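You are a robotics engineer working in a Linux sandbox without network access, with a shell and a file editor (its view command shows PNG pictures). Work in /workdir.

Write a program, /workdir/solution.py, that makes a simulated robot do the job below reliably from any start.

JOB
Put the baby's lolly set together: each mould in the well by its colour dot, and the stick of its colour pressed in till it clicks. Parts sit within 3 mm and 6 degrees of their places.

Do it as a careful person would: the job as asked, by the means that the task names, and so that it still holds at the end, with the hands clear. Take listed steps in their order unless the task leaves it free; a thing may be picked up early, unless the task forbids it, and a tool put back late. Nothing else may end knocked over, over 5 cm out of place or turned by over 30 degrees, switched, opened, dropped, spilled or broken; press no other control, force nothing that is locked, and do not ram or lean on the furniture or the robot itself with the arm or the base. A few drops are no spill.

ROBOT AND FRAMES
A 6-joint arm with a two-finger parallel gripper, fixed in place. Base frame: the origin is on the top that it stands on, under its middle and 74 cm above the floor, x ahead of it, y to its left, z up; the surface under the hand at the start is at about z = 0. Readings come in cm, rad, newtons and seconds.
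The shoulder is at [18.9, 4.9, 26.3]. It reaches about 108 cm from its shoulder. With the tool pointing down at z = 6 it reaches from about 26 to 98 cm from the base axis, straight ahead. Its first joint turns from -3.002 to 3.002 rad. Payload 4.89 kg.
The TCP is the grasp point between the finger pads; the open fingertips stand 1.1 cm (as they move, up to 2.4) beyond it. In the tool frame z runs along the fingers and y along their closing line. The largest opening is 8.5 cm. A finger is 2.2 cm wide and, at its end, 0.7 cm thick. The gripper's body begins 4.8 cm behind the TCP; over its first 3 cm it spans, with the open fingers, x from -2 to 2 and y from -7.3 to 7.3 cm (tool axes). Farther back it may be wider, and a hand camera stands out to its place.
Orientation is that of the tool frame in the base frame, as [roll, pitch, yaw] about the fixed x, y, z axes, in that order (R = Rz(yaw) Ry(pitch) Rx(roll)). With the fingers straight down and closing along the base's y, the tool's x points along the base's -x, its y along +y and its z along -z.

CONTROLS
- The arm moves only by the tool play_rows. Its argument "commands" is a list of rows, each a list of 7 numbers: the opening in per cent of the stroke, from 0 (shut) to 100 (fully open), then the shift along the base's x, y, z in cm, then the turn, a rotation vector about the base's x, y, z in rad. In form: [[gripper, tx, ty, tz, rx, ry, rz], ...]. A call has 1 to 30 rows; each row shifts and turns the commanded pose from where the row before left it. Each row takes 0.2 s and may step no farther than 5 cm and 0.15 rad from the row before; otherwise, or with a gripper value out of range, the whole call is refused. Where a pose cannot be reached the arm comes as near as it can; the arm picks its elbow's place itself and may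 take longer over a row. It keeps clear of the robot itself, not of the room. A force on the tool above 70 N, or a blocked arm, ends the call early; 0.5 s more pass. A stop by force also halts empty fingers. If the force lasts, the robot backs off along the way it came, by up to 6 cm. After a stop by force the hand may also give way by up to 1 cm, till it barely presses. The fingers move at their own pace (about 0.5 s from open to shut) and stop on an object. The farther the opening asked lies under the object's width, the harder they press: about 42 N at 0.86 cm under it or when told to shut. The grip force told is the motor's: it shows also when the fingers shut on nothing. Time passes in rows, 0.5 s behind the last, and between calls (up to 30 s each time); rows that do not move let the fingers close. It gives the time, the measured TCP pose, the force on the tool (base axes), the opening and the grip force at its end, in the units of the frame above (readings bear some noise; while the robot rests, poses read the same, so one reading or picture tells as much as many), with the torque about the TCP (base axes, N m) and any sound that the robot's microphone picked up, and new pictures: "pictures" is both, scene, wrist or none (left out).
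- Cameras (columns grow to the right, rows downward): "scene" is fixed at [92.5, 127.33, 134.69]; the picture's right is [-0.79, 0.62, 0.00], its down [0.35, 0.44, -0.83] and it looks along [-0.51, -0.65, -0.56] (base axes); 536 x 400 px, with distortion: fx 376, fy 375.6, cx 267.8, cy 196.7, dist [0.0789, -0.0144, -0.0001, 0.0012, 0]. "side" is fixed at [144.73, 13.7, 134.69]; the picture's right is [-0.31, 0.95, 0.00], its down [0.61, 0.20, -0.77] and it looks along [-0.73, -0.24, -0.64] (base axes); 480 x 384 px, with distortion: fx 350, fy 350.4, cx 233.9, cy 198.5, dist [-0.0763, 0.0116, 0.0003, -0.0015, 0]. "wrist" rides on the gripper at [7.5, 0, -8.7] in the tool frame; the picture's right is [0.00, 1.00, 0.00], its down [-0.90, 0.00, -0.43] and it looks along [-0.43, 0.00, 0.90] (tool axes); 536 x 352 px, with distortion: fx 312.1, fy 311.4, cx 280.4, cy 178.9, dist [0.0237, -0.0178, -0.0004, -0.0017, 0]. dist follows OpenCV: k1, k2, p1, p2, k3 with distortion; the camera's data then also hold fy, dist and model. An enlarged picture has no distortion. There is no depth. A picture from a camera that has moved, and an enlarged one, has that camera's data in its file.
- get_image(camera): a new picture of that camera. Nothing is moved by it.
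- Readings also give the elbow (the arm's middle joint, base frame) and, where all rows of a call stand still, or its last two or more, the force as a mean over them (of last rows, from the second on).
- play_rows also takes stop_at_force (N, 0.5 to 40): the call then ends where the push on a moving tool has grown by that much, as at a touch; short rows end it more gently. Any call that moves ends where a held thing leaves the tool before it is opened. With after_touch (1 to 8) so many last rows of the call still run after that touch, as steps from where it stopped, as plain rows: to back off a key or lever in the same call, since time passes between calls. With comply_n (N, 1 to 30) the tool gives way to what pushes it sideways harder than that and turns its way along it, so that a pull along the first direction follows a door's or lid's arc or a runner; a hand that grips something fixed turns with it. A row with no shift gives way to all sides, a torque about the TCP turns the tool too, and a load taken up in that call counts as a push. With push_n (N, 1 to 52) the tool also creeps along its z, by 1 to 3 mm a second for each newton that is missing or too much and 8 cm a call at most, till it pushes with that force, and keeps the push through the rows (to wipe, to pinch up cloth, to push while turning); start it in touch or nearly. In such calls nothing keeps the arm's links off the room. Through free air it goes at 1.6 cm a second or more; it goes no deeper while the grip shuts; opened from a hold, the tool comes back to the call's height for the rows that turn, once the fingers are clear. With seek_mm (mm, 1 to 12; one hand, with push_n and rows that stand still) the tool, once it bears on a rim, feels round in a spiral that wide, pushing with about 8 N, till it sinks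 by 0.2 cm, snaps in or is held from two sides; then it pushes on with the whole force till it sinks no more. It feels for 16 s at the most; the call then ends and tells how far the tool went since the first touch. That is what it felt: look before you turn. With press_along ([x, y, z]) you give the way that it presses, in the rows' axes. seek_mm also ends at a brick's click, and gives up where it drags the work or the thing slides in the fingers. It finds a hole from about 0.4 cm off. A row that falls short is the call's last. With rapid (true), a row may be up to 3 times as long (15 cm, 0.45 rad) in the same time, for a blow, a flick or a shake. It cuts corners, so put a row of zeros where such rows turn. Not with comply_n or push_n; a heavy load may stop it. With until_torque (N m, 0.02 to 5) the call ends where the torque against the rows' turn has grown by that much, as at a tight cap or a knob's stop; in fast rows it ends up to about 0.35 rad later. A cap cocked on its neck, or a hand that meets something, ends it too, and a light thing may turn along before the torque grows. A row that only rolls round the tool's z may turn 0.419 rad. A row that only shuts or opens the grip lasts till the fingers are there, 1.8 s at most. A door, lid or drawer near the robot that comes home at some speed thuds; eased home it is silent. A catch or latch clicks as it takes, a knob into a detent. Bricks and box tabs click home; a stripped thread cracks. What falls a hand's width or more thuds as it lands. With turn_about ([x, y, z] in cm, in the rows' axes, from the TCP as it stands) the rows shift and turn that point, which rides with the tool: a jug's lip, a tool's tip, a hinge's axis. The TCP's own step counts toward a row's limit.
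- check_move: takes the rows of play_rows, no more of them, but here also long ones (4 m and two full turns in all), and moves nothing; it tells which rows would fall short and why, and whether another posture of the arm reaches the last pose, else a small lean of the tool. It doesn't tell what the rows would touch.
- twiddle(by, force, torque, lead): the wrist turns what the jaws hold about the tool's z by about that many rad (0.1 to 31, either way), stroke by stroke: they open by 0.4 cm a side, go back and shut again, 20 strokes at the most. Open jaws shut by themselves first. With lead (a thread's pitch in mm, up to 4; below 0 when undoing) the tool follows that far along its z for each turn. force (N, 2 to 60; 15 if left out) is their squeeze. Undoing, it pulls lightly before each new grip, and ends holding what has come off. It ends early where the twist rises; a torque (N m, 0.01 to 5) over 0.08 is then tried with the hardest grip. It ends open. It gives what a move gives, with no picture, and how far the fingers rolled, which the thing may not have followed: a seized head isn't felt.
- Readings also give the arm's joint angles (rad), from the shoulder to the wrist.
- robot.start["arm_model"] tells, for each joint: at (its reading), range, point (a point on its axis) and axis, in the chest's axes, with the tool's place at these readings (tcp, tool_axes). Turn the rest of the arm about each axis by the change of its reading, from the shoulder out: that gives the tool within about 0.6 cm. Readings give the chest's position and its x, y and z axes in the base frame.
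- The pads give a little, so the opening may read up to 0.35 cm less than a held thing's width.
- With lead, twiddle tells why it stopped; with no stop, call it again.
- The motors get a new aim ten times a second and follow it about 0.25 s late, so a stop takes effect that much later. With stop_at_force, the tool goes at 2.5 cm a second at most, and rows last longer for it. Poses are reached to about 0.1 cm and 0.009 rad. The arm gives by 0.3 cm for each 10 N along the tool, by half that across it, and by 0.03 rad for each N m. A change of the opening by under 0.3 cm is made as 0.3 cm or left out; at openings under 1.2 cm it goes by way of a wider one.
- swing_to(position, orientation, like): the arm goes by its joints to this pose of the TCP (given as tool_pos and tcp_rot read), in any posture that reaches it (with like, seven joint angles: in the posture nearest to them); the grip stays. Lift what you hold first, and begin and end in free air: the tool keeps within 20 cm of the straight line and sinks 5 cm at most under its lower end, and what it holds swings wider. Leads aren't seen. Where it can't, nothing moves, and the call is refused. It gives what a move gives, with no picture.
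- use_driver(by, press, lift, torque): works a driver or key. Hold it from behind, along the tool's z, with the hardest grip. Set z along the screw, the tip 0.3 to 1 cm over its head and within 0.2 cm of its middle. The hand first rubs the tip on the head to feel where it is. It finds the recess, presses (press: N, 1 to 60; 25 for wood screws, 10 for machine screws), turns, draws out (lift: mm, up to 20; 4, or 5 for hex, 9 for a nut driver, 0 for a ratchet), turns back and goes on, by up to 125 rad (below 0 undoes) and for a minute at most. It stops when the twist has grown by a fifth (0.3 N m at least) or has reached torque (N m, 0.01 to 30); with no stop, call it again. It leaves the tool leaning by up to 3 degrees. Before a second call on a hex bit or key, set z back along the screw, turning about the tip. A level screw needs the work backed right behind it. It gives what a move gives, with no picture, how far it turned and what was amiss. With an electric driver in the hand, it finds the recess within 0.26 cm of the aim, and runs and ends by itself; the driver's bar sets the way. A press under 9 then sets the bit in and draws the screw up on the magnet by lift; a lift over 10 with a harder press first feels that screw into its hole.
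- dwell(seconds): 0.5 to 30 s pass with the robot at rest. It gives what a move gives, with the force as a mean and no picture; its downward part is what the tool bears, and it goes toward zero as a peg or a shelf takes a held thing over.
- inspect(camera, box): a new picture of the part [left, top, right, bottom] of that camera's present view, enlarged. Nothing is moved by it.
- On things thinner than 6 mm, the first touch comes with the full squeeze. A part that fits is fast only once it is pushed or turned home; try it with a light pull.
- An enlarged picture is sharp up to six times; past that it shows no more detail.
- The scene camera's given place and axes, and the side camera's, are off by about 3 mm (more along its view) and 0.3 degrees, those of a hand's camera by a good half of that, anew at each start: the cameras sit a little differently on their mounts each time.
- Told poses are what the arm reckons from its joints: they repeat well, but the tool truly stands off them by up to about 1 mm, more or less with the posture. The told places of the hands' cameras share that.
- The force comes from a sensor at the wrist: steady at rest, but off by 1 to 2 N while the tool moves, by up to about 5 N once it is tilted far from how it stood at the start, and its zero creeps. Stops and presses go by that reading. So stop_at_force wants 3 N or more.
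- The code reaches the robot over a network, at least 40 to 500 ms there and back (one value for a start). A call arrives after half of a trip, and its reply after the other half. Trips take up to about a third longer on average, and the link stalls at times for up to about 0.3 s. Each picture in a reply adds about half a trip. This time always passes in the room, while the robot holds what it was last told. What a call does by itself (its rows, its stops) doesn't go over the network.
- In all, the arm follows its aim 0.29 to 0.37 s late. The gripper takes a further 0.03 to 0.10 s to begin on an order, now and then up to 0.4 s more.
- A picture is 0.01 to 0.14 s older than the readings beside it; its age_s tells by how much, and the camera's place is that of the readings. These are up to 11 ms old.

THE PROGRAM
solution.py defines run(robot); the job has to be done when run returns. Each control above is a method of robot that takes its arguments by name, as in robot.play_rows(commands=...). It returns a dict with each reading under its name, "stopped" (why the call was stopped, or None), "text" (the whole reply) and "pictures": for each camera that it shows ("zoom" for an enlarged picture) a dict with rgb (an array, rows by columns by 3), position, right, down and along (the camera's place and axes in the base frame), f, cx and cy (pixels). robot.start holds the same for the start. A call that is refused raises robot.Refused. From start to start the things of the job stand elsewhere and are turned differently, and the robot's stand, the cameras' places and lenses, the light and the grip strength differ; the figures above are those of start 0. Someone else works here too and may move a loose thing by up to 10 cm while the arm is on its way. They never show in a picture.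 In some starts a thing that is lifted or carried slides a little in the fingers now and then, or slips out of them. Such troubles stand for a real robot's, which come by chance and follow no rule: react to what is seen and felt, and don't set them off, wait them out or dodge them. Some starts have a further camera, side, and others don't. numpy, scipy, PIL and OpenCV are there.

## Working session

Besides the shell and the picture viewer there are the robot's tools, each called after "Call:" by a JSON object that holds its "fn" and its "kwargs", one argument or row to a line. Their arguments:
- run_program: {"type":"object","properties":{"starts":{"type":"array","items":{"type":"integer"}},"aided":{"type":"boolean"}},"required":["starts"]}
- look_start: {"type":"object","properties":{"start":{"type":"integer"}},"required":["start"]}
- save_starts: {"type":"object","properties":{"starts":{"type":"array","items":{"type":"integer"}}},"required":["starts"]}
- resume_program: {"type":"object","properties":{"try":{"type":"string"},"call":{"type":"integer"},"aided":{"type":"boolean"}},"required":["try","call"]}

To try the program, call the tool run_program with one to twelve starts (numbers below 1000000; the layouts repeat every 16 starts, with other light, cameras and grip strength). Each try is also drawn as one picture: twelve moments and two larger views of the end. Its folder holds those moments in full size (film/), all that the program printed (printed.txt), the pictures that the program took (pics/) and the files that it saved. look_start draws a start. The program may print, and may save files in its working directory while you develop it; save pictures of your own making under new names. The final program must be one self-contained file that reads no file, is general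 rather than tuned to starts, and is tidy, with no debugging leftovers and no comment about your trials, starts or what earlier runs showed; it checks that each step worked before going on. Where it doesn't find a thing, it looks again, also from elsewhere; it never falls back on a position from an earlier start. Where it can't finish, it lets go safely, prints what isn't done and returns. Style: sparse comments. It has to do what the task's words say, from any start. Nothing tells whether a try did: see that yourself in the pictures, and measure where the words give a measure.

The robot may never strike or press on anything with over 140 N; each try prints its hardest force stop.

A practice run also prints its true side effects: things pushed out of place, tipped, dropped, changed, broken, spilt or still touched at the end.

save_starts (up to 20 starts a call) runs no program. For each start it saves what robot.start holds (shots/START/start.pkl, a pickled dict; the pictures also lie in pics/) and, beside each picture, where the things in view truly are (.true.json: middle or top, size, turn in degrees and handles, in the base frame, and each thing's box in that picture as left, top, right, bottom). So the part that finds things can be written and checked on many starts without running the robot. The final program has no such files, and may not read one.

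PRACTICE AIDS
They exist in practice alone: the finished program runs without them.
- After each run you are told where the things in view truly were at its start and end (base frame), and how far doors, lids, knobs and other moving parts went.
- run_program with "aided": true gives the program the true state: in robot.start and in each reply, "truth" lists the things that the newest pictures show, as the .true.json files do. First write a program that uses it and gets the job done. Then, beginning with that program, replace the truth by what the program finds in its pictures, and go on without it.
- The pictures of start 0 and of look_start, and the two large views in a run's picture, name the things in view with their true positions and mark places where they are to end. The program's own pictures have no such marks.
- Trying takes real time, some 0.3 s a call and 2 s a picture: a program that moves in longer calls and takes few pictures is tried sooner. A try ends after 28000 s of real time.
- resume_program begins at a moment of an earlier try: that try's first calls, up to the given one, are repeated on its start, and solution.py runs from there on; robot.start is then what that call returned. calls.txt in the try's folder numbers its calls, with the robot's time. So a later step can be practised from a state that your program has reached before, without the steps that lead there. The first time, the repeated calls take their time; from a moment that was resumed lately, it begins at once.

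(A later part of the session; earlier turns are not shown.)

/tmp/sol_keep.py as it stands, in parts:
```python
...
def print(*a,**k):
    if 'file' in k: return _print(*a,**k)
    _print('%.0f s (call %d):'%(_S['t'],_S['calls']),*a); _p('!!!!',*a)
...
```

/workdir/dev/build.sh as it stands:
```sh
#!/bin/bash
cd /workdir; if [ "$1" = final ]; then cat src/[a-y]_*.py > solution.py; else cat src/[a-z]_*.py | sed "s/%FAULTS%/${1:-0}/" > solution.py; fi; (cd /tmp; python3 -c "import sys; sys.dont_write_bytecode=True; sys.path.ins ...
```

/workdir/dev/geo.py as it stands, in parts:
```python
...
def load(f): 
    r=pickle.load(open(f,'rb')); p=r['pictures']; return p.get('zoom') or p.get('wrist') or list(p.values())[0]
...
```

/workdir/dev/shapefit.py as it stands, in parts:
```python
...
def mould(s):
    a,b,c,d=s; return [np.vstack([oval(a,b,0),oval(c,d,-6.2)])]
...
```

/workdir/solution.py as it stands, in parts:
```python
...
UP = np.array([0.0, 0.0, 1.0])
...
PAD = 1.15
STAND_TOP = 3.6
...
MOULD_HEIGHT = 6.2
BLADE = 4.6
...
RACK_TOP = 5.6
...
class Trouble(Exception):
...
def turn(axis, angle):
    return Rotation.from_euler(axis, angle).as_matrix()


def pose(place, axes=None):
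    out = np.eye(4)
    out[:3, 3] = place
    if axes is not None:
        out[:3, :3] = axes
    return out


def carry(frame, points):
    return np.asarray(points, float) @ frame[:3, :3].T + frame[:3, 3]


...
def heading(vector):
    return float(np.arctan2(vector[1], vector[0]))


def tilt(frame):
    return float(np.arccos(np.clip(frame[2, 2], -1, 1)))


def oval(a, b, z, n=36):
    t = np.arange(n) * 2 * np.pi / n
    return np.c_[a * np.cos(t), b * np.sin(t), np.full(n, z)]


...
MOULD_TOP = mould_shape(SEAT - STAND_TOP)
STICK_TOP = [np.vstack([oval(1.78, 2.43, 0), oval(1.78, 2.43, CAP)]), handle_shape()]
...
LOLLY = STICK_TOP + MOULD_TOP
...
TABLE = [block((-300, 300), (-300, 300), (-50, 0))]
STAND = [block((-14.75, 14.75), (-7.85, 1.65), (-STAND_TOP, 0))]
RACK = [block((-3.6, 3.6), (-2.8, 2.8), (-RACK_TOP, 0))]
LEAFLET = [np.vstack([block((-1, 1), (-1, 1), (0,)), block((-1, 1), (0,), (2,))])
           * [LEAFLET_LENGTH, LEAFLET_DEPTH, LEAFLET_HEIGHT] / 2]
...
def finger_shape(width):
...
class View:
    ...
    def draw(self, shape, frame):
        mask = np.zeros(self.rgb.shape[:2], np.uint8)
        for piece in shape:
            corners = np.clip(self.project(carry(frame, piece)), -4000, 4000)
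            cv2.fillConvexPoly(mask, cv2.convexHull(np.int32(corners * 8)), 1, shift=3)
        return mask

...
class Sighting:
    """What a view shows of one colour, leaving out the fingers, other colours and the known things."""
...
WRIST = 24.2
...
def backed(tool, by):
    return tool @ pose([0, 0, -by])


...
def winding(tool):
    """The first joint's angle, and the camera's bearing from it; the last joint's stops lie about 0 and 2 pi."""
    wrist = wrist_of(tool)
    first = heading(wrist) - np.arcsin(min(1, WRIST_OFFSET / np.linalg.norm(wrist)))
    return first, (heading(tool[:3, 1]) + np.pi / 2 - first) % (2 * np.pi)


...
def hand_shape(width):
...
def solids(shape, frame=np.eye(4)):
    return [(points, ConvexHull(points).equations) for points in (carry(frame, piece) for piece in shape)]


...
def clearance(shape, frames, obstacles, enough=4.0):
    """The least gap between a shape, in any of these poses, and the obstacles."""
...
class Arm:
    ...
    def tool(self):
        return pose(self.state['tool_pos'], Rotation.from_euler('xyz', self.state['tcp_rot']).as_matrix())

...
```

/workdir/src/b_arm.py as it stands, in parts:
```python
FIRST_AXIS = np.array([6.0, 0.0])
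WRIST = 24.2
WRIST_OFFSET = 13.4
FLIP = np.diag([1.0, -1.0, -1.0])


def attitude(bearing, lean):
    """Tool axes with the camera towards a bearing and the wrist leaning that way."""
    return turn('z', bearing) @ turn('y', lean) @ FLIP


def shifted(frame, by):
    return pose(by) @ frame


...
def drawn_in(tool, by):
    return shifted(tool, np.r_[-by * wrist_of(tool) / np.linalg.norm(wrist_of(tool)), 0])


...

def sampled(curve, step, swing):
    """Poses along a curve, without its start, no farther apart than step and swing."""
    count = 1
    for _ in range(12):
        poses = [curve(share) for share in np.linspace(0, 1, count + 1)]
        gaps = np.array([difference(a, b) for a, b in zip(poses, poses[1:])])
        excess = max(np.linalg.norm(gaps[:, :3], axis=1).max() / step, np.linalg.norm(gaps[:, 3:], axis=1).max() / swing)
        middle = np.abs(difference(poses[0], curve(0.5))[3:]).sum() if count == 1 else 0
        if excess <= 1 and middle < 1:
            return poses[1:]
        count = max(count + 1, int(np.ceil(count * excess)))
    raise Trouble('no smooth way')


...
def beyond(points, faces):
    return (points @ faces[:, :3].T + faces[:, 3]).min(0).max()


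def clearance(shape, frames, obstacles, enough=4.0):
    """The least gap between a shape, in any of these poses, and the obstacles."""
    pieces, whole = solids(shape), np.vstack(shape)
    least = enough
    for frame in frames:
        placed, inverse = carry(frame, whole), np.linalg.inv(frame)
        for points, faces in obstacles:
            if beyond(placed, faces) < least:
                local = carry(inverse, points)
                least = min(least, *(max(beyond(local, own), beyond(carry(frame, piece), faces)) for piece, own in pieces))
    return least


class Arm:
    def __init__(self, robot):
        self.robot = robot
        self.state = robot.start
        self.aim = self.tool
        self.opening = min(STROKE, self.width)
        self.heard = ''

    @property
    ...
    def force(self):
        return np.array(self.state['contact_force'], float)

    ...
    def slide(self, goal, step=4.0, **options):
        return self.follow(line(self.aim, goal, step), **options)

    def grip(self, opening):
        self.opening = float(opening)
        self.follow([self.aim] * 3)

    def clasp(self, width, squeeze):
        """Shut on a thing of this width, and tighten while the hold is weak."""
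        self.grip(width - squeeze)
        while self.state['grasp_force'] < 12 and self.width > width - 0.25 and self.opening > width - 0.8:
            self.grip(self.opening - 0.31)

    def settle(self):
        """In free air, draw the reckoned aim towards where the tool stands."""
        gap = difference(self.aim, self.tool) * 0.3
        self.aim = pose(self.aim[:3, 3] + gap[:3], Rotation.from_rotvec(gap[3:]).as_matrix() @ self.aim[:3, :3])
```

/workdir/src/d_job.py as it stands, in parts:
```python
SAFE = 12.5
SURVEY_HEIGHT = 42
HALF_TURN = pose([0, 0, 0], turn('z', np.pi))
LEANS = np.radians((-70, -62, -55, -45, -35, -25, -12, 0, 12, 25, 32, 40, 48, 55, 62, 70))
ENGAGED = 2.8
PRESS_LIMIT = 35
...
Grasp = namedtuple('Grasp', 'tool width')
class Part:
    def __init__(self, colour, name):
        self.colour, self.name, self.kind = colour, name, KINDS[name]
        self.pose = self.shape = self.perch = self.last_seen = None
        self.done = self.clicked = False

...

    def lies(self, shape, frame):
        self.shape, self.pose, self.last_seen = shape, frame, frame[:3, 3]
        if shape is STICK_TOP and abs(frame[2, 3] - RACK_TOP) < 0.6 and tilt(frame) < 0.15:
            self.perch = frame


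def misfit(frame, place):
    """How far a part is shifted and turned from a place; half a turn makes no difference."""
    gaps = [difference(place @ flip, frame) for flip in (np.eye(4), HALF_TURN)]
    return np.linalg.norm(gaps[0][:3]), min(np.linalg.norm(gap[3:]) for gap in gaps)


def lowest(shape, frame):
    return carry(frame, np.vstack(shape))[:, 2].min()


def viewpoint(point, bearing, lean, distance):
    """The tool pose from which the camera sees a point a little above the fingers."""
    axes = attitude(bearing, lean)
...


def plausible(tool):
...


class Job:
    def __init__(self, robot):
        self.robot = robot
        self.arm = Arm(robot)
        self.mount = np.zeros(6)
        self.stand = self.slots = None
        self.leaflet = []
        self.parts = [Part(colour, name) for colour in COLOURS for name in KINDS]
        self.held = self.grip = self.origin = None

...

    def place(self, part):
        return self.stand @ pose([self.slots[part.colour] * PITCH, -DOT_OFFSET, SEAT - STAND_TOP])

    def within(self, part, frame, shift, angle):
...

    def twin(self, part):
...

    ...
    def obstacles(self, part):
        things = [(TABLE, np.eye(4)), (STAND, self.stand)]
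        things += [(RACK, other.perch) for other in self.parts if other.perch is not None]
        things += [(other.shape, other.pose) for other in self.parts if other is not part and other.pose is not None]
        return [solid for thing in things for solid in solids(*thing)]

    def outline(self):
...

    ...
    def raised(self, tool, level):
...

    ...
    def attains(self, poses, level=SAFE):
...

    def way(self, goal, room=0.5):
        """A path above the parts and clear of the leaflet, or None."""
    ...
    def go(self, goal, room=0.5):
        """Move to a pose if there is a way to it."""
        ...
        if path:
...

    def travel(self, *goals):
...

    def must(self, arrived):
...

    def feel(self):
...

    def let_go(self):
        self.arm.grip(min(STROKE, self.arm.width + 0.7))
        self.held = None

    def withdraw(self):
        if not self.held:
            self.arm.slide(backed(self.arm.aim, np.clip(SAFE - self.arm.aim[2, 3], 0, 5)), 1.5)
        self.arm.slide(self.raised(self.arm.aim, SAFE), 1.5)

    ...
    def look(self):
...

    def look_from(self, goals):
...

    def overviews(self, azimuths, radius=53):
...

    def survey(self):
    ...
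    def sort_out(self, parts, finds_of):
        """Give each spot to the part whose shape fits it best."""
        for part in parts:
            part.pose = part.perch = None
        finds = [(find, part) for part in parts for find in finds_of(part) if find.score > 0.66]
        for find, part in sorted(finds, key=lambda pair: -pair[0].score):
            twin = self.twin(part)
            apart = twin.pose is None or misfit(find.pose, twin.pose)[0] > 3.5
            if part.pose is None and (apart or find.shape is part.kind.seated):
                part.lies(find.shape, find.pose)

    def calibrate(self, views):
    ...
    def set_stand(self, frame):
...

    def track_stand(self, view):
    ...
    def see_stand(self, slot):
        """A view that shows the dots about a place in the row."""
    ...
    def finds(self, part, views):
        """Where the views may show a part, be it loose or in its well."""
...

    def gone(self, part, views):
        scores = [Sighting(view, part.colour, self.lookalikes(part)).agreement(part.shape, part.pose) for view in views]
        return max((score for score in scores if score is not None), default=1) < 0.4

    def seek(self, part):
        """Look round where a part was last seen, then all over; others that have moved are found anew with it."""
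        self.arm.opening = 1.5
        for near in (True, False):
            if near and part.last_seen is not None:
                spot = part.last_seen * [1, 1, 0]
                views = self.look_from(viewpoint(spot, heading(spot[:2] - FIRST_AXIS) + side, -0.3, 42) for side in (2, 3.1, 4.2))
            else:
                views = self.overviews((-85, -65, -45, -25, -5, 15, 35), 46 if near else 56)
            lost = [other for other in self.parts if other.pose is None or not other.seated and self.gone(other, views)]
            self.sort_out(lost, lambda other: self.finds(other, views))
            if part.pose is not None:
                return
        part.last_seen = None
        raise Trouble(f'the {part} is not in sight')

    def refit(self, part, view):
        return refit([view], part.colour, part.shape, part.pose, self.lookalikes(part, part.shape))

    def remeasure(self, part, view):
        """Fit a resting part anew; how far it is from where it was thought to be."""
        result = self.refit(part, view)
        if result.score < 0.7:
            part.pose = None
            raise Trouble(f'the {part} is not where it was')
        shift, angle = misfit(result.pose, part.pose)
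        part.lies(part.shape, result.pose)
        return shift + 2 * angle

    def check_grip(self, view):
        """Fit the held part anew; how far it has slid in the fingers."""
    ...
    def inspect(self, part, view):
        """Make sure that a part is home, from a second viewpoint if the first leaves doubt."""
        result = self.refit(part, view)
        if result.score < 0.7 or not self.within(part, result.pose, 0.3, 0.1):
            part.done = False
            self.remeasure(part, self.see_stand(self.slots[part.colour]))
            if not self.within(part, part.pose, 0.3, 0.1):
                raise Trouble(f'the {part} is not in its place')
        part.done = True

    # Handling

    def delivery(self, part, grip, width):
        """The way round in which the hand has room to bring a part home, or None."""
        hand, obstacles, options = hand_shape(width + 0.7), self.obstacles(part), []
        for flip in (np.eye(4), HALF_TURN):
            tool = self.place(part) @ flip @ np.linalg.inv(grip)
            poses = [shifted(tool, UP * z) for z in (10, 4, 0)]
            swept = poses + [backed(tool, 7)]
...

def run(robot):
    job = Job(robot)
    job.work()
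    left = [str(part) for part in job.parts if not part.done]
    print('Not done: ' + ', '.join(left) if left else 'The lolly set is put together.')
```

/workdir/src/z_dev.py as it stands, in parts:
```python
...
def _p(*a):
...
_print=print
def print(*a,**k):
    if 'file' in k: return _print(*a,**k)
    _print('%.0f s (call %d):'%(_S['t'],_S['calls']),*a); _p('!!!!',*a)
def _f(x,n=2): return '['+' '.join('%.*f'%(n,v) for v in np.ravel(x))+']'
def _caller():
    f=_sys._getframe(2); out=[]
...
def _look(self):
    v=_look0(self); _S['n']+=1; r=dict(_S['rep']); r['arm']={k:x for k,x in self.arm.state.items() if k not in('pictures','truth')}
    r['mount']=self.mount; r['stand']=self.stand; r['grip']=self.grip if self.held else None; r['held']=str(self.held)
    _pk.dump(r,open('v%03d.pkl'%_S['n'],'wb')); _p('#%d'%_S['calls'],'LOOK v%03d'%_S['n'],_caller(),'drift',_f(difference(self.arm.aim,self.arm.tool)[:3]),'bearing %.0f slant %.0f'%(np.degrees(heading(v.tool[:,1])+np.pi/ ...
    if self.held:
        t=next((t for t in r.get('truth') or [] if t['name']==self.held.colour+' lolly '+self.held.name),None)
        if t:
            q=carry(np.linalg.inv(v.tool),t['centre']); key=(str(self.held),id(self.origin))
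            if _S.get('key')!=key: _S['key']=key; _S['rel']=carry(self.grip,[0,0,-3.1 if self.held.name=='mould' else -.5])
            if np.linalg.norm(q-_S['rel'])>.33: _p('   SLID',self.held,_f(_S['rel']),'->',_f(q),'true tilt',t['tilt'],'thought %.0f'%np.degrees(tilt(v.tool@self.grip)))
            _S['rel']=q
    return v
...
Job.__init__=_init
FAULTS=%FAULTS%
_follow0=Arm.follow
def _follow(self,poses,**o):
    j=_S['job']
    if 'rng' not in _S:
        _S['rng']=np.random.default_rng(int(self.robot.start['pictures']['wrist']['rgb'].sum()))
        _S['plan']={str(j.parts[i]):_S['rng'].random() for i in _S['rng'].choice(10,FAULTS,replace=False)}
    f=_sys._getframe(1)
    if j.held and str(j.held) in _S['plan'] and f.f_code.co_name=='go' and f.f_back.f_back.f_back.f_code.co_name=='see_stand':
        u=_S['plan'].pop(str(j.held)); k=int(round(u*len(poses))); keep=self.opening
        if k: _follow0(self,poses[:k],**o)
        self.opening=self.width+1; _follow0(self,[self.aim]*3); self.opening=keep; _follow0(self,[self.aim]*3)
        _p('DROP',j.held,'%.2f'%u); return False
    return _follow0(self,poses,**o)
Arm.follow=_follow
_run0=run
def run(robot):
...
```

Call:
{"fn": "resume_program", "kwargs": {
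  "try": "017_start2001",
  "call": 3
}}

```text
start 2001: the program ran to its end; ended at 40 s after 188 calls; force stops 0; side effects: none; picture: runs/019_start2001/film.png
truly, at the start (base frame, cm): lolly stand middle [41.8, 9.1, 1.8], turned -130.0 degrees; red lolly mould middle [75.8, 26.1, 3.5], turned -143.0 degrees; yellow lolly mould middle [61.6, 26.6, 3.5], turned -143.0 degrees; green lolly mould middle [70.3, 33.3, 3.5], turned -143.0 degrees; blue lolly mould middle [67.0, 19.5, 3.5], turned -143.0 degrees; purple lolly mould middle [68.7, 26.4, 3.5], turned -143.0 degrees; red lolly stick middle [34.0, -25.5, 5.1], turned -42.0 degrees; yellow lolly stick middle [22.0, -14.6, 5.1], turned -42.0 degrees; green lolly stick middle [30.0, -21.9, 5.1], turned -42.0 degrees; blue lolly stick middle [18.0, -11.0, 5.1], turned -42.0 degrees; purple lolly stick middle [26.0, -18.3, 5.1], turned -42.0 degrees; cream stick tray middle [26.0, -18.3, 2.8], turned -132.0 degrees; leaflet middle [63.3, -12.3, 13.3], turned -135.0 degrees
truly, at the end (base frame, cm): lolly stand middle [41.8, 9.1, 1.8], turned -130.0 degrees; red lolly mould middle [75.8, 26.1, 3.5], turned -143.0 degrees; yellow lolly mould middle [61.6, 26.6, 3.5], turned -143.0 degrees; green lolly mould middle [70.3, 33.3, 3.5], turned -143.0 degrees; blue lolly mould middle [67.0, 19.5, 3.5], turned -143.0 degrees; purple lolly mould middle [68.7, 26.4, 3.5], turned -143.0 degrees; red lolly stick middle [34.0, -25.5, 5.1], turned -42.0 degrees; yellow lolly stick middle [22.0, -14.6, 5.1], turned -42.0 degrees; green lolly stick middle [30.0, -21.9, 5.1], turned -42.0 degrees; blue lolly stick middle [18.0, -11.0, 5.1], turned -42.0 degrees; purple lolly stick middle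 [26.0, -18.3, 5.1], turned -42.0 degrees; cream stick tray middle [26.0, -18.3, 2.8], turned -132.0 degrees; leaflet middle [63.3, -12.3, 13.3], turned -135.0 degrees
lean 25:  op 1.5 up 0.0: 1.00  op 3.5 up 0.0: 1.00  op 3.8 up 0.0: 1.00  op 4.2 up 0.0: 1.00  op 8.0 up 0.0: 1.00  op 3.5 up 0.6: 1.00  op 3.5 up 3.0: 1.75
lean 32:  op 1.5 up 0.0: 1.00  op 3.5 up 0.0: 1.00  op 3.8 up 0.0: 1.00  op 4.2 up 0.0: 1.00  op 8.0 up 0.0: 1.00  op 3.5 up 0.6: 1.00  op 3.5 up 3.0: 1.75
lean 40:  op 1.5 up 0.0: 1.00  op 3.5 up 0.0: 1.00  op 3.8 up 0.0: 1.00  op 4.2 up 0.0: 1.00  op 8.0 up 0.0: 1.00  op 3.5 up 0.6: 1.00  op 3.5 up 3.0: 1.94
lean 48:  op 1.5 up 0.0: 1.00  op 3.5 up 0.0: 1.00  op 3.8 up 0.0: 1.00  op 4.2 up 0.0: 1.00  op 8.0 up 0.0: 1.00  op 3.5 up 0.6: 1.00  op 3.5 up 3.0: 1.94
really 4.2, asked 1.5 -0.125
really 4.2, asked 4.2 -0.125
really 3.5, asked 1.5 0.25
really 3.5, asked 3.5 0.25
really 3.5, asked 4.2 0.25
really 8, asked 1.5 -1.25
really 8, asked 3.5 -1.25
really 8, asked 8 -1.25
```

```bash
cd /workdir; dev/build.sh final >/dev/null; cat > /tmp/w.py <<'E'
import sys,glob,pickle,re
sys.dont_write_bytecode=True; sys.path.insert(0,'/workdir')
from solution import *
WJ=[np.vstack([oval(5,5,z,12) for z in (-18,5)])]
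def wj(tool):
    first=winding(tool)[0]; side=np.array([-np.sin(first),np.cos(first),0])
    out=np.cross(tool[:3,2],side); out/=np.linalg.norm(out)
    return pose(backed(tool,WRIST)[:3,3]-10*out,np.c_[out,np.cross(side,out),side])
L={1:(63.3,-12.3,45),9:(63.7,-12.2,45),3:(50.2,-46.4,0),11:(50.2,-46.4,0),12:(50.2,-53.5,0)}
for d in sorted(glob.glob('runs/017*')):
    s=int(d.split('start')[1]); x,y,a=L.get(s%16,(46.7,-50,0)); leaf=solids(LEAFLET,pose([x,y,0],turn('z',np.radians(a))))
    R=[]
    for f in sorted(glob.glob(d+'/v*.pkl')):
        st=pickle.load(open(f,'rb'))['arm']; t=pose(st['tool_pos'],Rotation.from_euler('xyz',st['tcp_rot']).as_matrix())
        R.append((round(clearance(WJ,[wj(t)],leaf,20),1),round(clearance(hand_shape(4),[t],leaf,20),1),f[-8:-4],np.round(t[:3,3]).tolist()))
    print(s,sorted(R)[:3])
st=pickle.load(open(f,'rb'))['arm']; print(st['joint angles'],winding(t),np.round(wj(t),2),st['elbow'])
E
python3 /tmp/w.py
```

```text
2001 [(np.float64(7.1), np.float64(10.0), 'v014', [76.0, 26.0, 7.0]), (np.float64(8.6), np.float64(11.3), 'v013', [76.0, 26.0, 11.0]), (np.float64(9.7), np.float64(9.8), 'v053', [67.0, 19.0, 7.0])]
2003 [(np.float64(9.8), np.float64(12.2), 'v053', [74.0, -24.0, 7.0]), (np.float64(11.0), np.float64(14.4), 'v014', [85.0, -22.0, 7.0]), (np.float64(11.4), np.float64(13.7), 'v052', [74.0, -24.0, 11.0])]
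2004 [(np.float64(6.8), np.float64(10.1), 'v014', [82.0, -31.0, 7.0]), (np.float64(8.0), np.float64(9.2), 'v053', [71.0, -31.0, 7.0]), (np.float64(8.3), np.float64(10.8), 'v013', [82.0, -31.0, 11.0])]
2005 [(np.float64(6.2), np.float64(10.5), 'v014', [84.0, -32.0, 7.0]), (np.float64(7.7), np.float64(11.4), 'v013', [84.0, -32.0, 11.0]), (np.float64(8.7), np.float64(10.0), 'v053', [73.0, -30.0, 7.0])]
2006 [(np.float64(7.3), np.float64(10.5), 'v014', [83.0, -30.0, 7.0]), (np.float64(7.8), np.float64(8.9), 'v053', [72.0, -31.0, 7.0]), (np.float64(8.8), np.float64(11.7), 'v013', [83.0, -31.0, 12.0])]
2007 [(np.float64(6.7), np.float64(9.9), 'v014', [83.0, -31.0, 7.0]), (np.float64(7.2), np.float64(8.2), 'v054', [72.0, -32.0, 7.0]), (np.float64(8.2), np.float64(11.4), 'v013', [83.0, -31.0, 12.0])]
2009 [(np.float64(8.8), np.float64(10.4), 'v014', [74.0, 26.0, 7.0]), (np.float64(10.2), np.float64(10.4), 'v054', [66.0, 18.0, 7.0]), (np.float64(10.3), np.float64(12.0), 'v013', [74.0, 26.0, 12.0])]
2011 [(np.float64(7.8), np.float64(10.2), 'v053', [78.0, -26.0, 7.0]), (np.float64(8.5), np.float64(12.7), 'v014', [89.0, -24.0, 7.0]), (np.float64(9.3), np.float64(11.6), 'v052', [78.0, -26.0, 12.0])]
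2012 [(np.float64(7.6), np.float64(8.5), 'v053', [76.0, -35.0, 7.0]), (np.float64(8.2), np.float64(11.0), 'v014', [87.0, -33.0, 7.0]), (np.float64(9.1), np.float64(9.9), 'v052', [76.0, -35.0, 11.0])]
2013 [(np.float64(9.4), np.float64(12.0), 'v014', [81.0, -28.0, 7.0]), (np.float64(10.0), np.float64(11.5), 'v053', [70.0, -29.0, 7.0]), (np.float64(10.8), np.float64(13.4), 'v013', [81.0, -28.0, 12.0])]
2014 [(np.float64(8.7), np.float64(11.2), 'v014', [82.0, -29.0, 7.0]), (np.float64(9.2), np.float64(10.5), 'v053', [71.0, -30.0, 7.0]), (np.float64(10.1), np.float64(12.6), 'v013', [82.0, -29.0, 12.0])]
2015 [(np.float64(8.0), np.float64(10.4), 'v014', [81.0, -30.0, 7.0]), (np.float64(9.1), np.float64(10.5), 'v053', [70.0, -30.0, 7.0]), (np.float64(9.5), np.float64(12.0), 'v013', [81.0, -30.0, 12.0])]
[-0.827, 0.162, 0.0, 2.155, 2.239, 1.51, 0.689] (np.float64(-0.827382098388602), np.float64(2.450737191900102)) [[  0.67  -0.05   0.74  39.97]
 [ -0.73   0.06   0.68 -17.16]
 [ -0.08  -1.     0.    41.61]
 [  0.     0.     0.     1.  ]] [11.1, -4.59, 68.2]
```

```bash
cd /workdir; python3 - <<'E'
p='src/b_arm.py'; s=open(p).read()
s=s.replace("""WRIST_OFFSET = 13.4
""","""WRIST_OFFSET = 13.4
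WRIST_JOINT = [np.vstack([oval(5, 5, z, 12) for z in (-18, 5)])]
""")
s=s.replace('''def sampled(curve''','''def wrist_joint(tool):
    """The frame of the joint at the forearm's end, with z along its axis."""
    axis = turn('z', winding(tool)[0])[:, 1]
    link = np.cross(tool[:3, 2], axis)
    link /= np.linalg.norm(link)
    return pose(backed(tool, WRIST)[:3, 3] - 10 * link, np.c_[link, np.cross(axis, link), axis])


def sampled(curve''')
a=s.index("def clearance("); b=s.index("class Arm:")
s=s[:a]+'''def clearance(hand, tools, obstacles, enough=4.0):
    """The least gap between the hand or the wrist, in any of these poses of the tool, and the obstacles."""
    least = enough
    for shape, frames in ((hand, tools), (WRIST_JOINT, map(wrist_joint, tools))):
        pieces, whole = solids(shape), np.vstack(shape)
        for frame in frames:
            placed, inverse = carry(frame, whole), np.linalg.inv(frame)
            for points, faces in obstacles:
                if beyond(placed, faces) < least:
                    local = carry(inverse, points)
                    least = min(least, *(max(beyond(local, own), beyond(carry(frame, piece), faces)) for piece, own in pieces))
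    return least


'''+s[b:]
open(p,'w').write(s)

p='src/d_job.py'; s=open(p).read()
def rep(a,b,n=1):
    global s
    assert s.count(a)==n,(a,s.count(a)); s=s.replace(a,b)
def between(a,b,new):
    global s
    i=s.index(a); j=s.index(b,i); s=s[:i]+new+s[j:]
rep("HALF_TURN = pose([0, 0, 0], turn('z', np.pi))\n","FLIPS = (np.eye(4), pose([0, 0, 0], turn('z', np.pi)))\n")
rep("(-70, -62, -55, -45, -35, -25, -12, 0, 12, 25, 32, 40, 48, 55, 62, 70)","(-105, -90, -70, -62, -55, -45, -35, -25, -12, 0, 12, 25, 32, 40, 48, 55, 62, 70, 90, 105)")
rep("for flip in (np.eye(4), HALF_TURN)]","for flip in FLIPS]")
rep("self.pose = self.shape = self.perch = self.last_seen = None","self.pose = self.shape = self.rested = self.last_seen = None")
between("\n    def lies(self, shape, frame):","\n\ndef misfit","")
rep("""        self.leaflet = []
""","""        self.leaflet, self.holes = [], []
""")
rep("self.held = self.grip = self.origin = None","self.held = self.grip = self.errand = None")
rep('''    def place(self, part):''','''    def note(self, part, shape, frame):
        part.shape, part.pose, part.rested, part.last_seen = shape, frame, frame, frame[:3, 3]
        if shape is STICK_TOP and abs(frame[2, 3] - RACK_TOP) < 0.4 and tilt(frame) < 0.05:
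            self.holes = [hole for hole in self.holes if misfit(hole, frame)[0] > 3] + [frame]

    def place(self, part):''')
between("        things = [(TABLE, np.eye(4))","        things += [(other.shape","        things = [(TABLE, np.eye(4)), (STAND, self.stand)] + [(RACK, hole) for hole in self.holes]\n")
rep("            part.pose = part.perch = None","            part.pose = None")
rep("part.lies(find.shape, find.pose)","self.note(part, find.shape, find.pose)")
rep("part.lies(part.shape, result.pose)","self.note(part, part.shape, result.pose)")
between("    def gone(self","    def refit(self",'''    def gone(self, part, views):
        """Whether the views show where a part was, and not its colour there."""
        patches = [view.maps[part.colour][view.draw(part.shape, part.pose) > Sighting(view, part.colour).cover] for view in views]
        return max((np.mean(patch > 0) for patch in patches if len(patch) > 60), default=1) < 0.25

    def around(self, spot):
        outward = heading(spot[:2] - FIRST_AXIS)
        return self.look_from(viewpoint(spot * [1, 1, 0], outward + side, lean, 36)
                              for side, lean in ((0.6, 0.1), (2.0, 0.1), (3.2, -0.25), (4.6, 0.1)))

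    def seek(self, part):
        """Look round where a part was last seen, then all over; others that have moved are found anew with it."""
        self.arm.opening = 1.5
        for near in (True, False):
            if near and part.last_seen is not None:
                views = self.around(part.last_seen)
            else:
                views = self.overviews((-85, -65, -45, -25, -5, 15, 35), 46 if near else 56)
            lost = [other for other in self.parts if other.pose is None or not other.seated and self.gone(other, views)]
            self.sort_out(lost, lambda other: self.finds(other, views))
            if part.pose is not None:
                return
        part.last_seen = None
        raise Trouble(f'the {part} is not in sight')

''')
between("    # Handling","\n\ndef run(robot)",'''    # Errands: the sites to which a part may be taken

    def vacant(self, part, frames, radius):
        others = [other.pose[:2, 3] for other in self.parts if other is not part and other.pose is not None]
        return [frame for frame in frames if all(np.linalg.norm(frame[:2, 3] - other) > radius for other in others)]

    def bare_table(self, part):
        return self.vacant(part, [self.stand @ pose([x, 11, -STAND_TOP]) for x in (0, 8, -8)], 8)

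    def homes(self, part):
        return [self.place(part) @ flip for flip in FLIPS]

    def stopovers(self, part):
        """Upright, for a new grasp: a stick in the rack, a mould on the table."""
        if part.name == 'stick':
            return [hole @ flip for hole in self.vacant(part, self.holes, 3) for flip in FLIPS]
        return [spot @ pose(UP * MOULD_HEIGHT, turn('z', quarter * np.pi / 2)) for spot in self.bare_table(part) for quarter in range(4)]

    def turnings(self, part):
        """Lying as it does, but in the open and with its top away from the robot."""
        axes = turn('z', -heading(part.rested[:3, 2])) @ part.rested[:3, :3]
        rise = -UP * lowest(part.kind.body, pose([0, 0, 0], axes))
        return [pose(spot[:3, 3] + rise, turn('z', heading(spot[:2, 3] - FIRST_AXIS)) @ axes) for spot in self.bare_table(part)]

    def landing(self, part, grip, width, sites):
        """The index of the handiest site at which the hand has room to set a part down, or None."""
        hand, obstacles, options = hand_shape(width + 0.7), self.obstacles(part), []
        for index, site in enumerate(sites):
            tool = site @ np.linalg.inv(grip)
            poses = [shifted(tool, UP * z) for z in (10, 4, 0)]
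            swept = poses + [backed(tool, 7)]
            if plausible(tool) and clearance(hand, swept, obstacles) > 0.05 and clearance(hand, swept, self.leaflet) > 1.5:
                options.append((-tool[:3, 0] @ self.stand[:3, 1], index, poses + [shifted(tool, -0.7 * UP)]))
        for spare, (_, index, poses) in itertools.product((1.5, 0), sorted(options)):
            if self.attains([drawn_in(frame, spare) for frame in poses]):
                return index
        return None

    # Taking up

    def grasps(self, part):
        """Ways to take a part, the handiest first."""
        kind, options = part.kind, []
        for quarter, lean, aside in itertools.product(range(4), LEANS, (0, 0.5, -0.5)):
            edgewise = quarter % 2 == 0
            width = kind.widths[edgewise]
            tool = part.pose @ pose(UP * kind.hold, attitude(quarter * np.pi / 2, lean)) @ pose([aside, 0, -PAD - abs(aside)])
            lift = max(0, lowest(kind.body, part.pose) + 0.3 - lowest(finger_shape(width)[:2], tool))
            tool, slant = shifted(tool, UP * lift), np.arccos(-tool[2, 2])
            if slant > 1.05 or abs(tool[2, 1]) > 0.4 or not plausible(tool):
                continue
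            room = clearance(hand_shape(4), [tool, backed(tool, 10)], self.leaflet, 5)
            # The camera sees a held stick's blade only where the hand leans its way.
            cost = abs(lean - kind.lean) + 0.6 * (lean < kind.lean - 0.05 and kind.lean > 0) + 0.7 * edgewise + 2 * abs(aside)
            cost += lift + max(0, slant - 0.7) + 0.15 * (5 - room) + 0.05 * abs(winding(tool)[1] - np.pi)
            if room > 1:
                options.append((cost, Grasp(np.linalg.inv(part.pose) @ tool, width)))
        return [grasp for _, grasp in sorted(options, key=lambda option: option[0])]

    def open_for(self, poses, width, obstacles):
        """Open the fingers as far as there is room for them in these poses; false if there is none."""
        for opening in (width + 1.6, width + 0.9):
            if clearance(hand_shape(opening), poses, obstacles) > 0.1:
                # Reach is checked with the fingers as they stand.
                if abs(self.arm.width - opening) > 0.15:
                    self.arm.grip(opening)
                if self.attains([drawn_in(frame, 0.2) for frame in poses[::2]]):
                    return True
        return False

    def approach(self, part):
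        """Go before a part for the handiest grasp that has room at both ends of the carry."""
        obstacles = self.obstacles(part)
        errands = (self.homes, self.stopovers) if upright(part.pose) else (self.stopovers, self.turnings)
        for errand, grasp in itertools.product(errands, self.grasps(part)):
            tool = part.pose @ grasp.tool
            poses = [backed(tool, back) for back in (10, 7, 4.5, 2, 0)] + [shifted(tool, UP * z) for z in (4, 8, 12)]
            if (self.open_for(poses, grasp.width, obstacles)
                    and self.landing(part, np.linalg.inv(grasp.tool), grasp.width, errand(part)) is not None and self.go(poses[0])):
                self.errand = errand
                return grasp
        raise Trouble(f'there is no room to grasp the {part}')

    def pick(self, part):
        arm = self.arm
        for _ in range(3):
            grasp = self.approach(part)
            if self.remeasure(part, self.look()) < 1.2:
                break
        for back, allowed in ((4.5, 0.8), (0, 0.6)):
            self.must(arm.slide(backed(part.pose @ grasp.tool, back), 0.5, stop_at_force=5))
            arm.settle()
            if self.remeasure(part, self.look()) > allowed:
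                raise Trouble(f'the {part} has moved')
        self.must(arm.slide(part.pose @ grasp.tool))
        arm.clasp(grasp.width, part.kind.squeeze)
        if abs(arm.width - grasp.width) > 0.25:
            arm.grip(max(arm.width, grasp.width) + 0.9)
            raise Trouble(f'the fingers missed the {part}')
        self.held, self.grip, part.pose = part, np.linalg.inv(grasp.tool), None

    # Setting down

    def release(self):
        self.feel()
        self.arm.grip(self.arm.width + 0.7)
        self.held.last_seen, self.held = self.arm.tool[:3, 3], None
        self.must(self.arm.slide(backed(self.arm.aim, 7), 1.5))

    def lower(self):
        """Set the held part down on what is below it."""
        depth = lowest(self.outline(), self.arm.aim) + 0.3
        self.arm.slide(shifted(self.arm.aim, -UP * depth), 0.4, stop_at_force=4)
        self.release()

    def hover(self, part, errand):
        """Bring the held part over a site; gives the tool's pose as a function of the part's height above it."""
        def above(height):
            return shifted(errand(part)[index] @ np.linalg.inv(self.grip), UP * height)

        for _ in range(3):
            index = self.landing(part, self.grip, self.arm.width, errand(part))
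            if index is None:
                raise Trouble(f'there is no room to set the {part} down')
            self.travel(self.raised(above(0), SAFE))
            view = self.look()
            self.track_stand(view)
            if self.check_grip(view) < 0.8:
                break
        return above

    def park(self, part, errand):
        tool = self.hover(part, errand)(0)
        site = tool @ self.grip
        self.must(self.arm.slide(self.raised(tool, SAFE)))
        self.lower()
        self.note(part, STICK_TOP if part.name == 'stick' and upright(site) else part.kind.body, site)

    def seat(self, part, above):
        arm = self.arm
        self.must(arm.slide(above(4.2), 0.5, stop_at_force=4))
        view = self.look()
        self.track_stand(view)
        self.check_grip(view)
        self.must(arm.slide(above(3.8), 0.4, stop_at_force=4))
        arm.slide(above(-0.6), 0.25, stop_at_force=4)
        self.feel()
        if arm.tool[2, 3] > above(0.8)[2, 3]:
            raise Trouble('the mould did not go into its well')
        self.release()
        self.note(part, MOULD_TOP, self.place(part))

    def press(self, part, height):
        """Push the held stick down, step by step, till it clicks. Drawing it back would lift the mould."""
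        arm = self.arm
        rest, push, moving, arm.heard = arm.force[2], 0, True, ''
        while moving and not arm.heard and height > -2 and push < PRESS_LIMIT:
            step = 0.45 if height > 0.7 and push < 12 else 0.2
            height -= step
            moving = arm.slide(shifted(arm.aim, -step * UP), 0.15)
            push = arm.force[2] - rest
        arm.slide(shifted(arm.aim, UP * max(0, arm.tool[2, 3] - arm.aim[2, 3])))
        part.clicked |= 'snap' in arm.heard or 'click' in arm.heard
        self.release()
        self.note(part, LOLLY, self.place(part))
        if not part.clicked:
            raise Trouble('the stick did not click')

    def deliver(self, part):
        self.see_stand(self.slots[part.colour])
        above = self.hover(part, self.homes)
        if part.name == 'mould':
            return self.seat(part, above)
        self.must(self.arm.slide(above(BLADE + 1), 0.5, stop_at_force=4))
        self.must(self.arm.slide(above(ENGAGED), 0.4, stop_at_force=4))
        self.press(part, ENGAGED)

    # The job

    def handle(self, part):
        """Take a part home or, where the hand can't, one move nearer to it."""
        if not self.held:
            if part.pose is None:
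                self.seek(part)
            if part.seated and self.within(part, part.pose, 0.3, 0.1) and (part.name == 'mould' or part.clicked):
                return self.inspect(part, self.look())
            self.pick(part)
        if part.shape is LOLLY and self.within(part, self.arm.tool @ self.grip, 1, 0.15):
            self.press(part, 0.7)
        else:
            self.must(self.arm.slide(self.raised(self.arm.aim, SAFE), 1.5))
            if self.errand != self.homes:
                return self.park(part, self.errand)
            self.deliver(part)
        self.inspect(part, self.look())

    def attempt(self, topic, step, *arguments):
        """Run a step; if it fails, say why and draw the hand clear."""
        try:
            step(*arguments)
            return True
        except (Trouble, self.robot.Refused) as trouble:
            print(f'{topic}: {trouble}')
            self.withdraw()
            return False

    def empty_hand(self, part):
        if self.held:
            self.attempt(part, self.park, part, self.stopovers)
        if self.held:
            self.attempt(part, self.lower)

    def fit_in(self, part):
        setbacks = 0
        for _ in range(12):
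            if part.done or setbacks == 6:
                break
            if not self.attempt(part, self.handle, part):
                setbacks += 1
                if setbacks == 3:
                    self.empty_hand(part)
                    part.pose = None
        self.empty_hand(part)

    def review(self):
        view = self.see_stand(0)
        for part in self.parts:
            if part.done and (part.name == 'stick' or not self.twin(part).seated):
                self.attempt(part, self.inspect, part, view)

    def work(self):
        if not any(self.attempt('survey', lambda: self.calibrate(self.survey())) for _ in range(3)):
            return
        for _ in range(2):
            for part in self.parts:
                if part.name == 'mould' or self.twin(part).done:
                    self.fit_in(part)
            self.attempt('review', self.review)
            if all(part.done for part in self.parts):
                return
''')
between("    def let_go(self):","    def withdraw(self)","")
rep('''def lowest(shape''','''def upright(frame):
    return tilt(frame) < 0.5


def lowest(shape''')
open(p,'w').write(s)

p='src/z_dev.py'; s=open(p).read()
rep("id(self.origin)","id(self.held.rested)")
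rep("""    _print('%.0f s (call %d):'%(_S['t'],_S['calls']),*a); _p('!!!!',*a)""",
"""    _p('!!!!',*a)
    if _S.get('said')!=a: _print('%.0f s (call %d):'%(_S['t'],_S['calls']),*a)
    _S['said']=a""")
rep("""f.f_code.co_name=='go' and f.f_back.f_back.f_back.f_code.co_name=='see_stand':""","""f.f_code.co_name=='go' and f.f_back.f_back.f_back.f_code.co_name in('see_stand','hover') and j.errand==j.homes and (f.f_back.f_back.f_back.f_code.co_name=='hover')==(int(_S['plan'][str(j.held)]*1000)%4==0):""")
rep("""_run0=run""","""_ap0=Job.approach
def _ap(self,part):
    t=_time.process_time(); c=_S['calls']
    try:
        g=_ap0(self,part); _p('APPROACH',part,self.errand.__name__,'w',g.width,'lean %.0f'%np.degrees(np.arccos(-g.tool[2,2])),'calls',_S['calls']-c,'cpu %.1f'%(_time.process_time()-t)); return g
    except Trouble:
        _p('APPROACH',part,'none; calls',_S['calls']-c,'cpu %.1f'%(_time.process_time()-t)); raise
Job.approach=_ap
MOVES=%MOVES%
_fi0=Job.fit_in
def _fi(self,part):
    if 'moves' not in _S:
        g=np.random.default_rng(int(self.robot.start['pictures']['wrist']['rgb'].sum())+1)
        _S['moves']={str(self.parts[i]):(g.choice(['stand','group','one']),g.uniform(2,10),g.uniform(0,6.28),g.uniform(-.3,.3)) for i in g.choice(10,MOVES,replace=False)}
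    if str(part) in _S['moves'] and part.pose is not None:
        what,d,a,r=_S['moves'].pop(str(part)); c=(self.stand if what=='stand' else part.pose)[:3,3]
        M=pose(c+[d*np.cos(a),d*np.sin(a),0],turn('z',r))@pose(-c); print('believed %s moved by %.1f, %.2f at'%(what,d,r),part)
        if what=='stand': self.set_stand(M@self.stand)
        else:
            if what=='group' and part.name=='stick': self.holes=[M@h for h in self.holes]
            for o in self.parts:
                if o is part or what=='group' and o.name==part.name and o.pose is not None and not o.seated:
                    o.pose=o.rested=M@o.pose; o.last_seen=o.pose[:3,3]
    return _fi0(self,part)
Job.fit_in=_fi
_run0=run""")
open(p,'w').write(s)
E
sed -i 's#sed "s/%FAULTS%/${1:-0}/"#sed "s/%FAULTS%/${1:-0}/;s/%MOVES%/${2:-0}/"#' dev/build.sh; cat dev/build.sh; dev/build.sh 2; python3 -m pyflakes solution.py 2>/dev/null | head
```

```text
#!/bin/bash
cd /workdir; if [ "$1" = final ]; then cat src/[a-y]_*.py > solution.py; else cat src/[a-z]_*.py | sed "s/%FAULTS%/${1:-0}/;s/%MOVES%/${2:-0}/" > solution.py; fi; (cd /tmp; python3 -c "import sys; sys.dont_write_bytecode=True; sys.path.insert(0,'/workdir'); import solution"); wc -l solution.py
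1426 solution.py
```

Call:
{"fn": "run_program", "kwargs": {
  "starts": [2001,0,2,3],
  "aided": true
}}

```text
start 2001: the program ran to its end; ended at 1604 s after 1648 calls; force stops 0; side effects: none; picture: runs/020_start2001/film.png
truly, at the start (base frame, cm): lolly stand middle [41.8, 9.1, 1.8], turned -130.0 degrees; red lolly mould middle [75.8, 26.1, 3.5], turned -143.0 degrees; yellow lolly mould middle [61.6, 26.6, 3.5], turned -143.0 degrees; green lolly mould middle [70.3, 33.3, 3.5], turned -143.0 degrees; blue lolly mould middle [67.0, 19.5, 3.5], turned -143.0 degrees; purple lolly mould middle [68.7, 26.4, 3.5], turned -143.0 degrees; red lolly stick middle [34.0, -25.5, 5.1], turned -42.0 degrees; yellow lolly stick middle [22.0, -14.6, 5.1], turned -42.0 degrees; green lolly stick middle [30.0, -21.9, 5.1], turned -42.0 degrees; blue lolly stick middle [18.0, -11.0, 5.1], turned -42.0 degrees; purple lolly stick middle [26.0, -18.3, 5.1], turned -42.0 degrees; cream stick tray middle [26.0, -18.3, 2.8], turned -132.0 degrees; leaflet middle [63.3, -12.3, 13.3], turned -135.0 degrees
truly, at the end (base frame, cm): lolly stand middle [41.8, 9.1, 1.8], turned -130.0 degrees; red lolly mould middle [49.8, 17.5, 3.9], turned -130.0 degrees; yellow lolly mould middle [46.1, 13.2, 3.9], turned -129.0 degrees; green lolly mould middle [42.4, 8.6, 3.9], turned -128.0 degrees; blue lolly mould middle [38.7, 4.1, 3.9], turned -129.0 degrees; purple lolly mould middle [35.1, -0.3, 3.9], turned -130.0 degrees; red lolly stick middle [49.8, 17.5, 6.6], turned -129.0 degrees; yellow lolly stick middle [46.1, 13.2, 6.5], turned -129.0 degrees; green lolly stick middle [42.4, 8.6, 6.5], turned -130.0 degrees; blue lolly stick middle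 [25.4, 11.7, 1.9], turned 30.0 degrees; purple lolly stick middle [35.1, -0.4, 6.5], turned -130.0 degrees; leaflet middle [63.3, -12.3, 13.3], turned -135.0 degrees; cream stick tray middle [26.0, -18.3, 2.8], turned -132.0 degrees; cream mould tray middle [68.7, 26.4, 0.7], turned -143.0 degrees
102 s (call 78): red stick: the red stick slipped out
712 s (call 694): blue stick: the blue stick slipped out
751 s (call 733): blue stick: there is no room to grasp the blue stick
1604 s (call 1648): Not done: blue stick

start 0: the program ran to its end; ended at 894 s after 569 calls; force stops 0; side effects: none; picture: runs/020_start0/film.png
truly, at the start (base frame, cm): lolly stand middle [46.7, -23.5, 1.8], turned 180.0 degrees; red lolly mould middle [83.2, -29.0, 3.5], turned -170.0 degrees; yellow lolly mould middle [70.8, -22.1, 3.5], turned -170.0 degrees; green lolly mould middle [81.6, -20.1, 3.5], turned -170.0 degrees; blue lolly mould middle [72.4, -30.9, 3.5], turned -170.0 degrees; purple lolly mould middle [77.0, -25.5, 3.5], turned -170.0 degrees; red lolly stick middle [15.8, -37.7, 5.1], turned -96.0 degrees; yellow lolly stick middle [17.6, -21.6, 5.1], turned -96.0 degrees; green lolly stick middle [16.4, -32.3, 5.1], turned -96.0 degrees; blue lolly stick middle [18.2, -16.2, 5.1], turned -96.0 degrees; purple lolly stick middle [17.0, -27.0, 5.1], turned -96.0 degrees; leaflet middle [46.9, -50.1, 13.3], turned 179.0 degrees; cream stick tray middle [17.0, -27.0, 2.8], turned 174.0 degrees
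truly, at the end (base frame, cm): lolly stand middle [46.7, -23.5, 1.8], turned 180.0 degrees; red lolly mould middle [58.2, -24.2, 3.9], turned -180.0 degrees; yellow lolly mould middle [52.5, -24.2, 3.9], turned -180.0 degrees; green lolly mould middle [46.8, -24.3, 3.9], turned 180.0 degrees; blue lolly mould middle [40.9, -24.2, 3.9], turned 0.0 degrees; purple lolly mould middle [35.0, -24.2, 3.9], turned 179.0 degrees; red lolly stick middle [58.2, -24.2, 6.6], turned 0.0 degrees; yellow lolly stick middle [52.5, -24.2, 6.5], turned 0.0 degrees; green lolly stick middle [46.8, -24.2, 6.6], turned 0.0 degrees; blue lolly stick middle [40.9, -24.2, 6.5], turned 0.0 degrees; purple lolly stick middle [35.0, -24.1, 6.5], turned -1.0 degrees; leaflet middle [46.9, -50.1, 13.3], turned 179.0 degrees; cream stick tray middle [16.8, -27.0, 2.8], turned 174.0 degrees; cream mould tray middle [77.0, -25.5, 0.7], turned -170.0 degrees
368 s (call 247): blue mould: the blue mould slipped out
388 s (call 261): blue mould: there is no room to grasp the blue mould
590 s (call 383): blue mould: the blue mould slipped out
737 s (call 467): blue stick: the blue stick slipped out
894 s (call 569): The lolly set is put together.

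start 2: the program ran to its end; ended at 566 s after 424 calls; force stops 0; side effects: none; picture: runs/020_start2/film.png
truly, at the start (base frame, cm): lolly stand middle [50.3, -26.2, 1.8], turned 176.0 degrees; red lolly mould middle [87.3, -34.7, 3.5], turned -172.0 degrees; yellow lolly mould middle [75.1, -27.4, 3.5], turned -172.0 degrees; green lolly mould middle [86.0, -25.8, 3.5], turned -172.0 degrees; blue lolly mould middle [76.4, -36.3, 3.5], turned -172.0 degrees; purple lolly mould middle [81.2, -31.0, 3.5], turned -172.0 degrees; red lolly stick middle [22.1, -41.3, 5.1], turned -92.0 degrees; yellow lolly stick middle [22.6, -25.1, 5.1], turned -92.0 degrees; green lolly stick middle [22.2, -35.9, 5.1], turned -92.0 degrees; blue lolly stick middle [22.7, -19.7, 5.1], turned -92.0 degrees; purple lolly stick middle [22.4, -30.5, 5.1], turned -92.0 degrees
truly, at the end (base frame, cm): lolly stand middle [50.3, -26.2, 1.8], turned 176.0 degrees; red lolly mould middle [61.9, -27.9, 3.9], turned 176.0 degrees; yellow lolly mould middle [56.1, -27.4, 3.9], turned 176.0 degrees; green lolly mould middle [50.3, -27.0, 3.9], turned 176.0 degrees; blue lolly mould middle [44.5, -26.6, 3.9], turned 176.0 degrees; purple lolly mould middle [38.7, -26.2, 3.9], turned 176.0 degrees; red lolly stick middle [61.9, -27.8, 6.5], turned 176.0 degrees; yellow lolly stick middle [56.1, -27.4, 6.5], turned -4.0 degrees; green lolly stick middle [50.3, -27.0, 6.5], turned -4.0 degrees; blue lolly stick middle [44.5, -26.5, 6.5], turned -4.0 degrees; purple lolly stick middle [38.7, -26.2, 6.6], turned -4.0 degrees; leaflet middle [50.2, -53.5, 13.3], turned 180.0 degrees; cream stick tray middle [22.4, -30.5, 2.8], turned 178.0 degrees; cream mould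 tray middle [81.2, -31.0, 0.7], turned -172.0 degrees
solution.py:1401: RuntimeWarning: invalid value encountered in arccos
  g=_ap0(self,part); _p('APPROACH',part,self.errand.__name__,'w',g.width,'lean %.0f'%np.degrees(np.arccos(-g.tool[2,2])),'calls',_S['calls']-c,'cpu %.1f'%(_time.process_time()-t)); return g
228 s (call 180): green mould: the green mould slipped out
397 s (call 304): blue mould: the blue mould slipped out
566 s (call 424): The lolly set is put together.

start 3: the program ran to its end; ended at 800 s after 465 calls; force stops 0; side effects: none; picture: runs/020_start3/film.png
truly, at the start (base frame, cm): lolly stand middle [49.3, -19.2, 1.8], turned -161.0 degrees; red lolly mould middle [84.9, -21.5, 3.5], turned -168.0 degrees; yellow lolly mould middle [72.3, -15.0, 3.5], turned -168.0 degrees; green lolly mould middle [83.0, -12.7, 3.5], turned -168.0 degrees; blue lolly mould middle [74.2, -23.8, 3.5], turned -168.0 degrees; purple lolly mould middle [78.6, -18.2, 3.5], turned -168.0 degrees; red lolly stick middle [18.5, -34.4, 5.1], turned -102.0 degrees; yellow lolly stick middle [21.8, -18.5, 5.1], turned -102.0 degrees; green lolly stick middle [19.6, -29.1, 5.1], turned -102.0 degrees; blue lolly stick middle [22.9, -13.2, 5.1], turned -102.0 degrees; purple lolly stick middle [20.7, -23.8, 5.1], turned -102.0 degrees; leaflet middle [50.2, -46.4, 13.3], turned 180.0 degrees; cream mould tray middle [78.6, -18.2, 0.7], turned -168.0 degrees; cream stick tray middle [20.7, -23.8, 2.8], turned 168.0 degrees
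truly, at the end (base frame, cm): lolly stand middle [49.3, -19.2, 1.8], turned -161.0 degrees; red lolly mould middle [60.4, -16.0, 3.9], turned -162.0 degrees; yellow lolly mould middle [54.9, -18.0, 3.9], turned -160.0 degrees; green lolly mould middle [49.5, -19.9, 3.9], turned -160.0 degrees; blue lolly mould middle [44.0, -21.9, 3.9], turned -161.0 degrees; purple lolly mould middle [38.6, -23.8, 3.9], turned -161.0 degrees; red lolly stick middle [60.4, -15.9, 6.5], turned 19.0 degrees; yellow lolly stick middle [54.9, -18.0, 6.5], turned 20.0 degrees; green lolly stick middle [41.3, -33.1, 1.9], turned 0.0 degrees; blue lolly stick middle [44.0, -21.8, 6.5], turned 20.0 degrees; purple lolly stick middle [38.6, -23.8, 6.6], turned 19.0 degrees; leaflet middle [50.2, -46.4, 13.3], turned -180.0 degrees; cream stick tray middle [20.7, -23.8, 2.8], turned 168.0 degrees; cream mould tray middle [78.6, -18.2, 0.7], turned -168.0 degrees
86 s (call 55): red mould: the red mould slipped out
449 s (call 275): green stick: the green stick slipped out
470 s (call 289): green stick: there is no room to grasp the green stick
799 s (call 465): Not done: green stick
```

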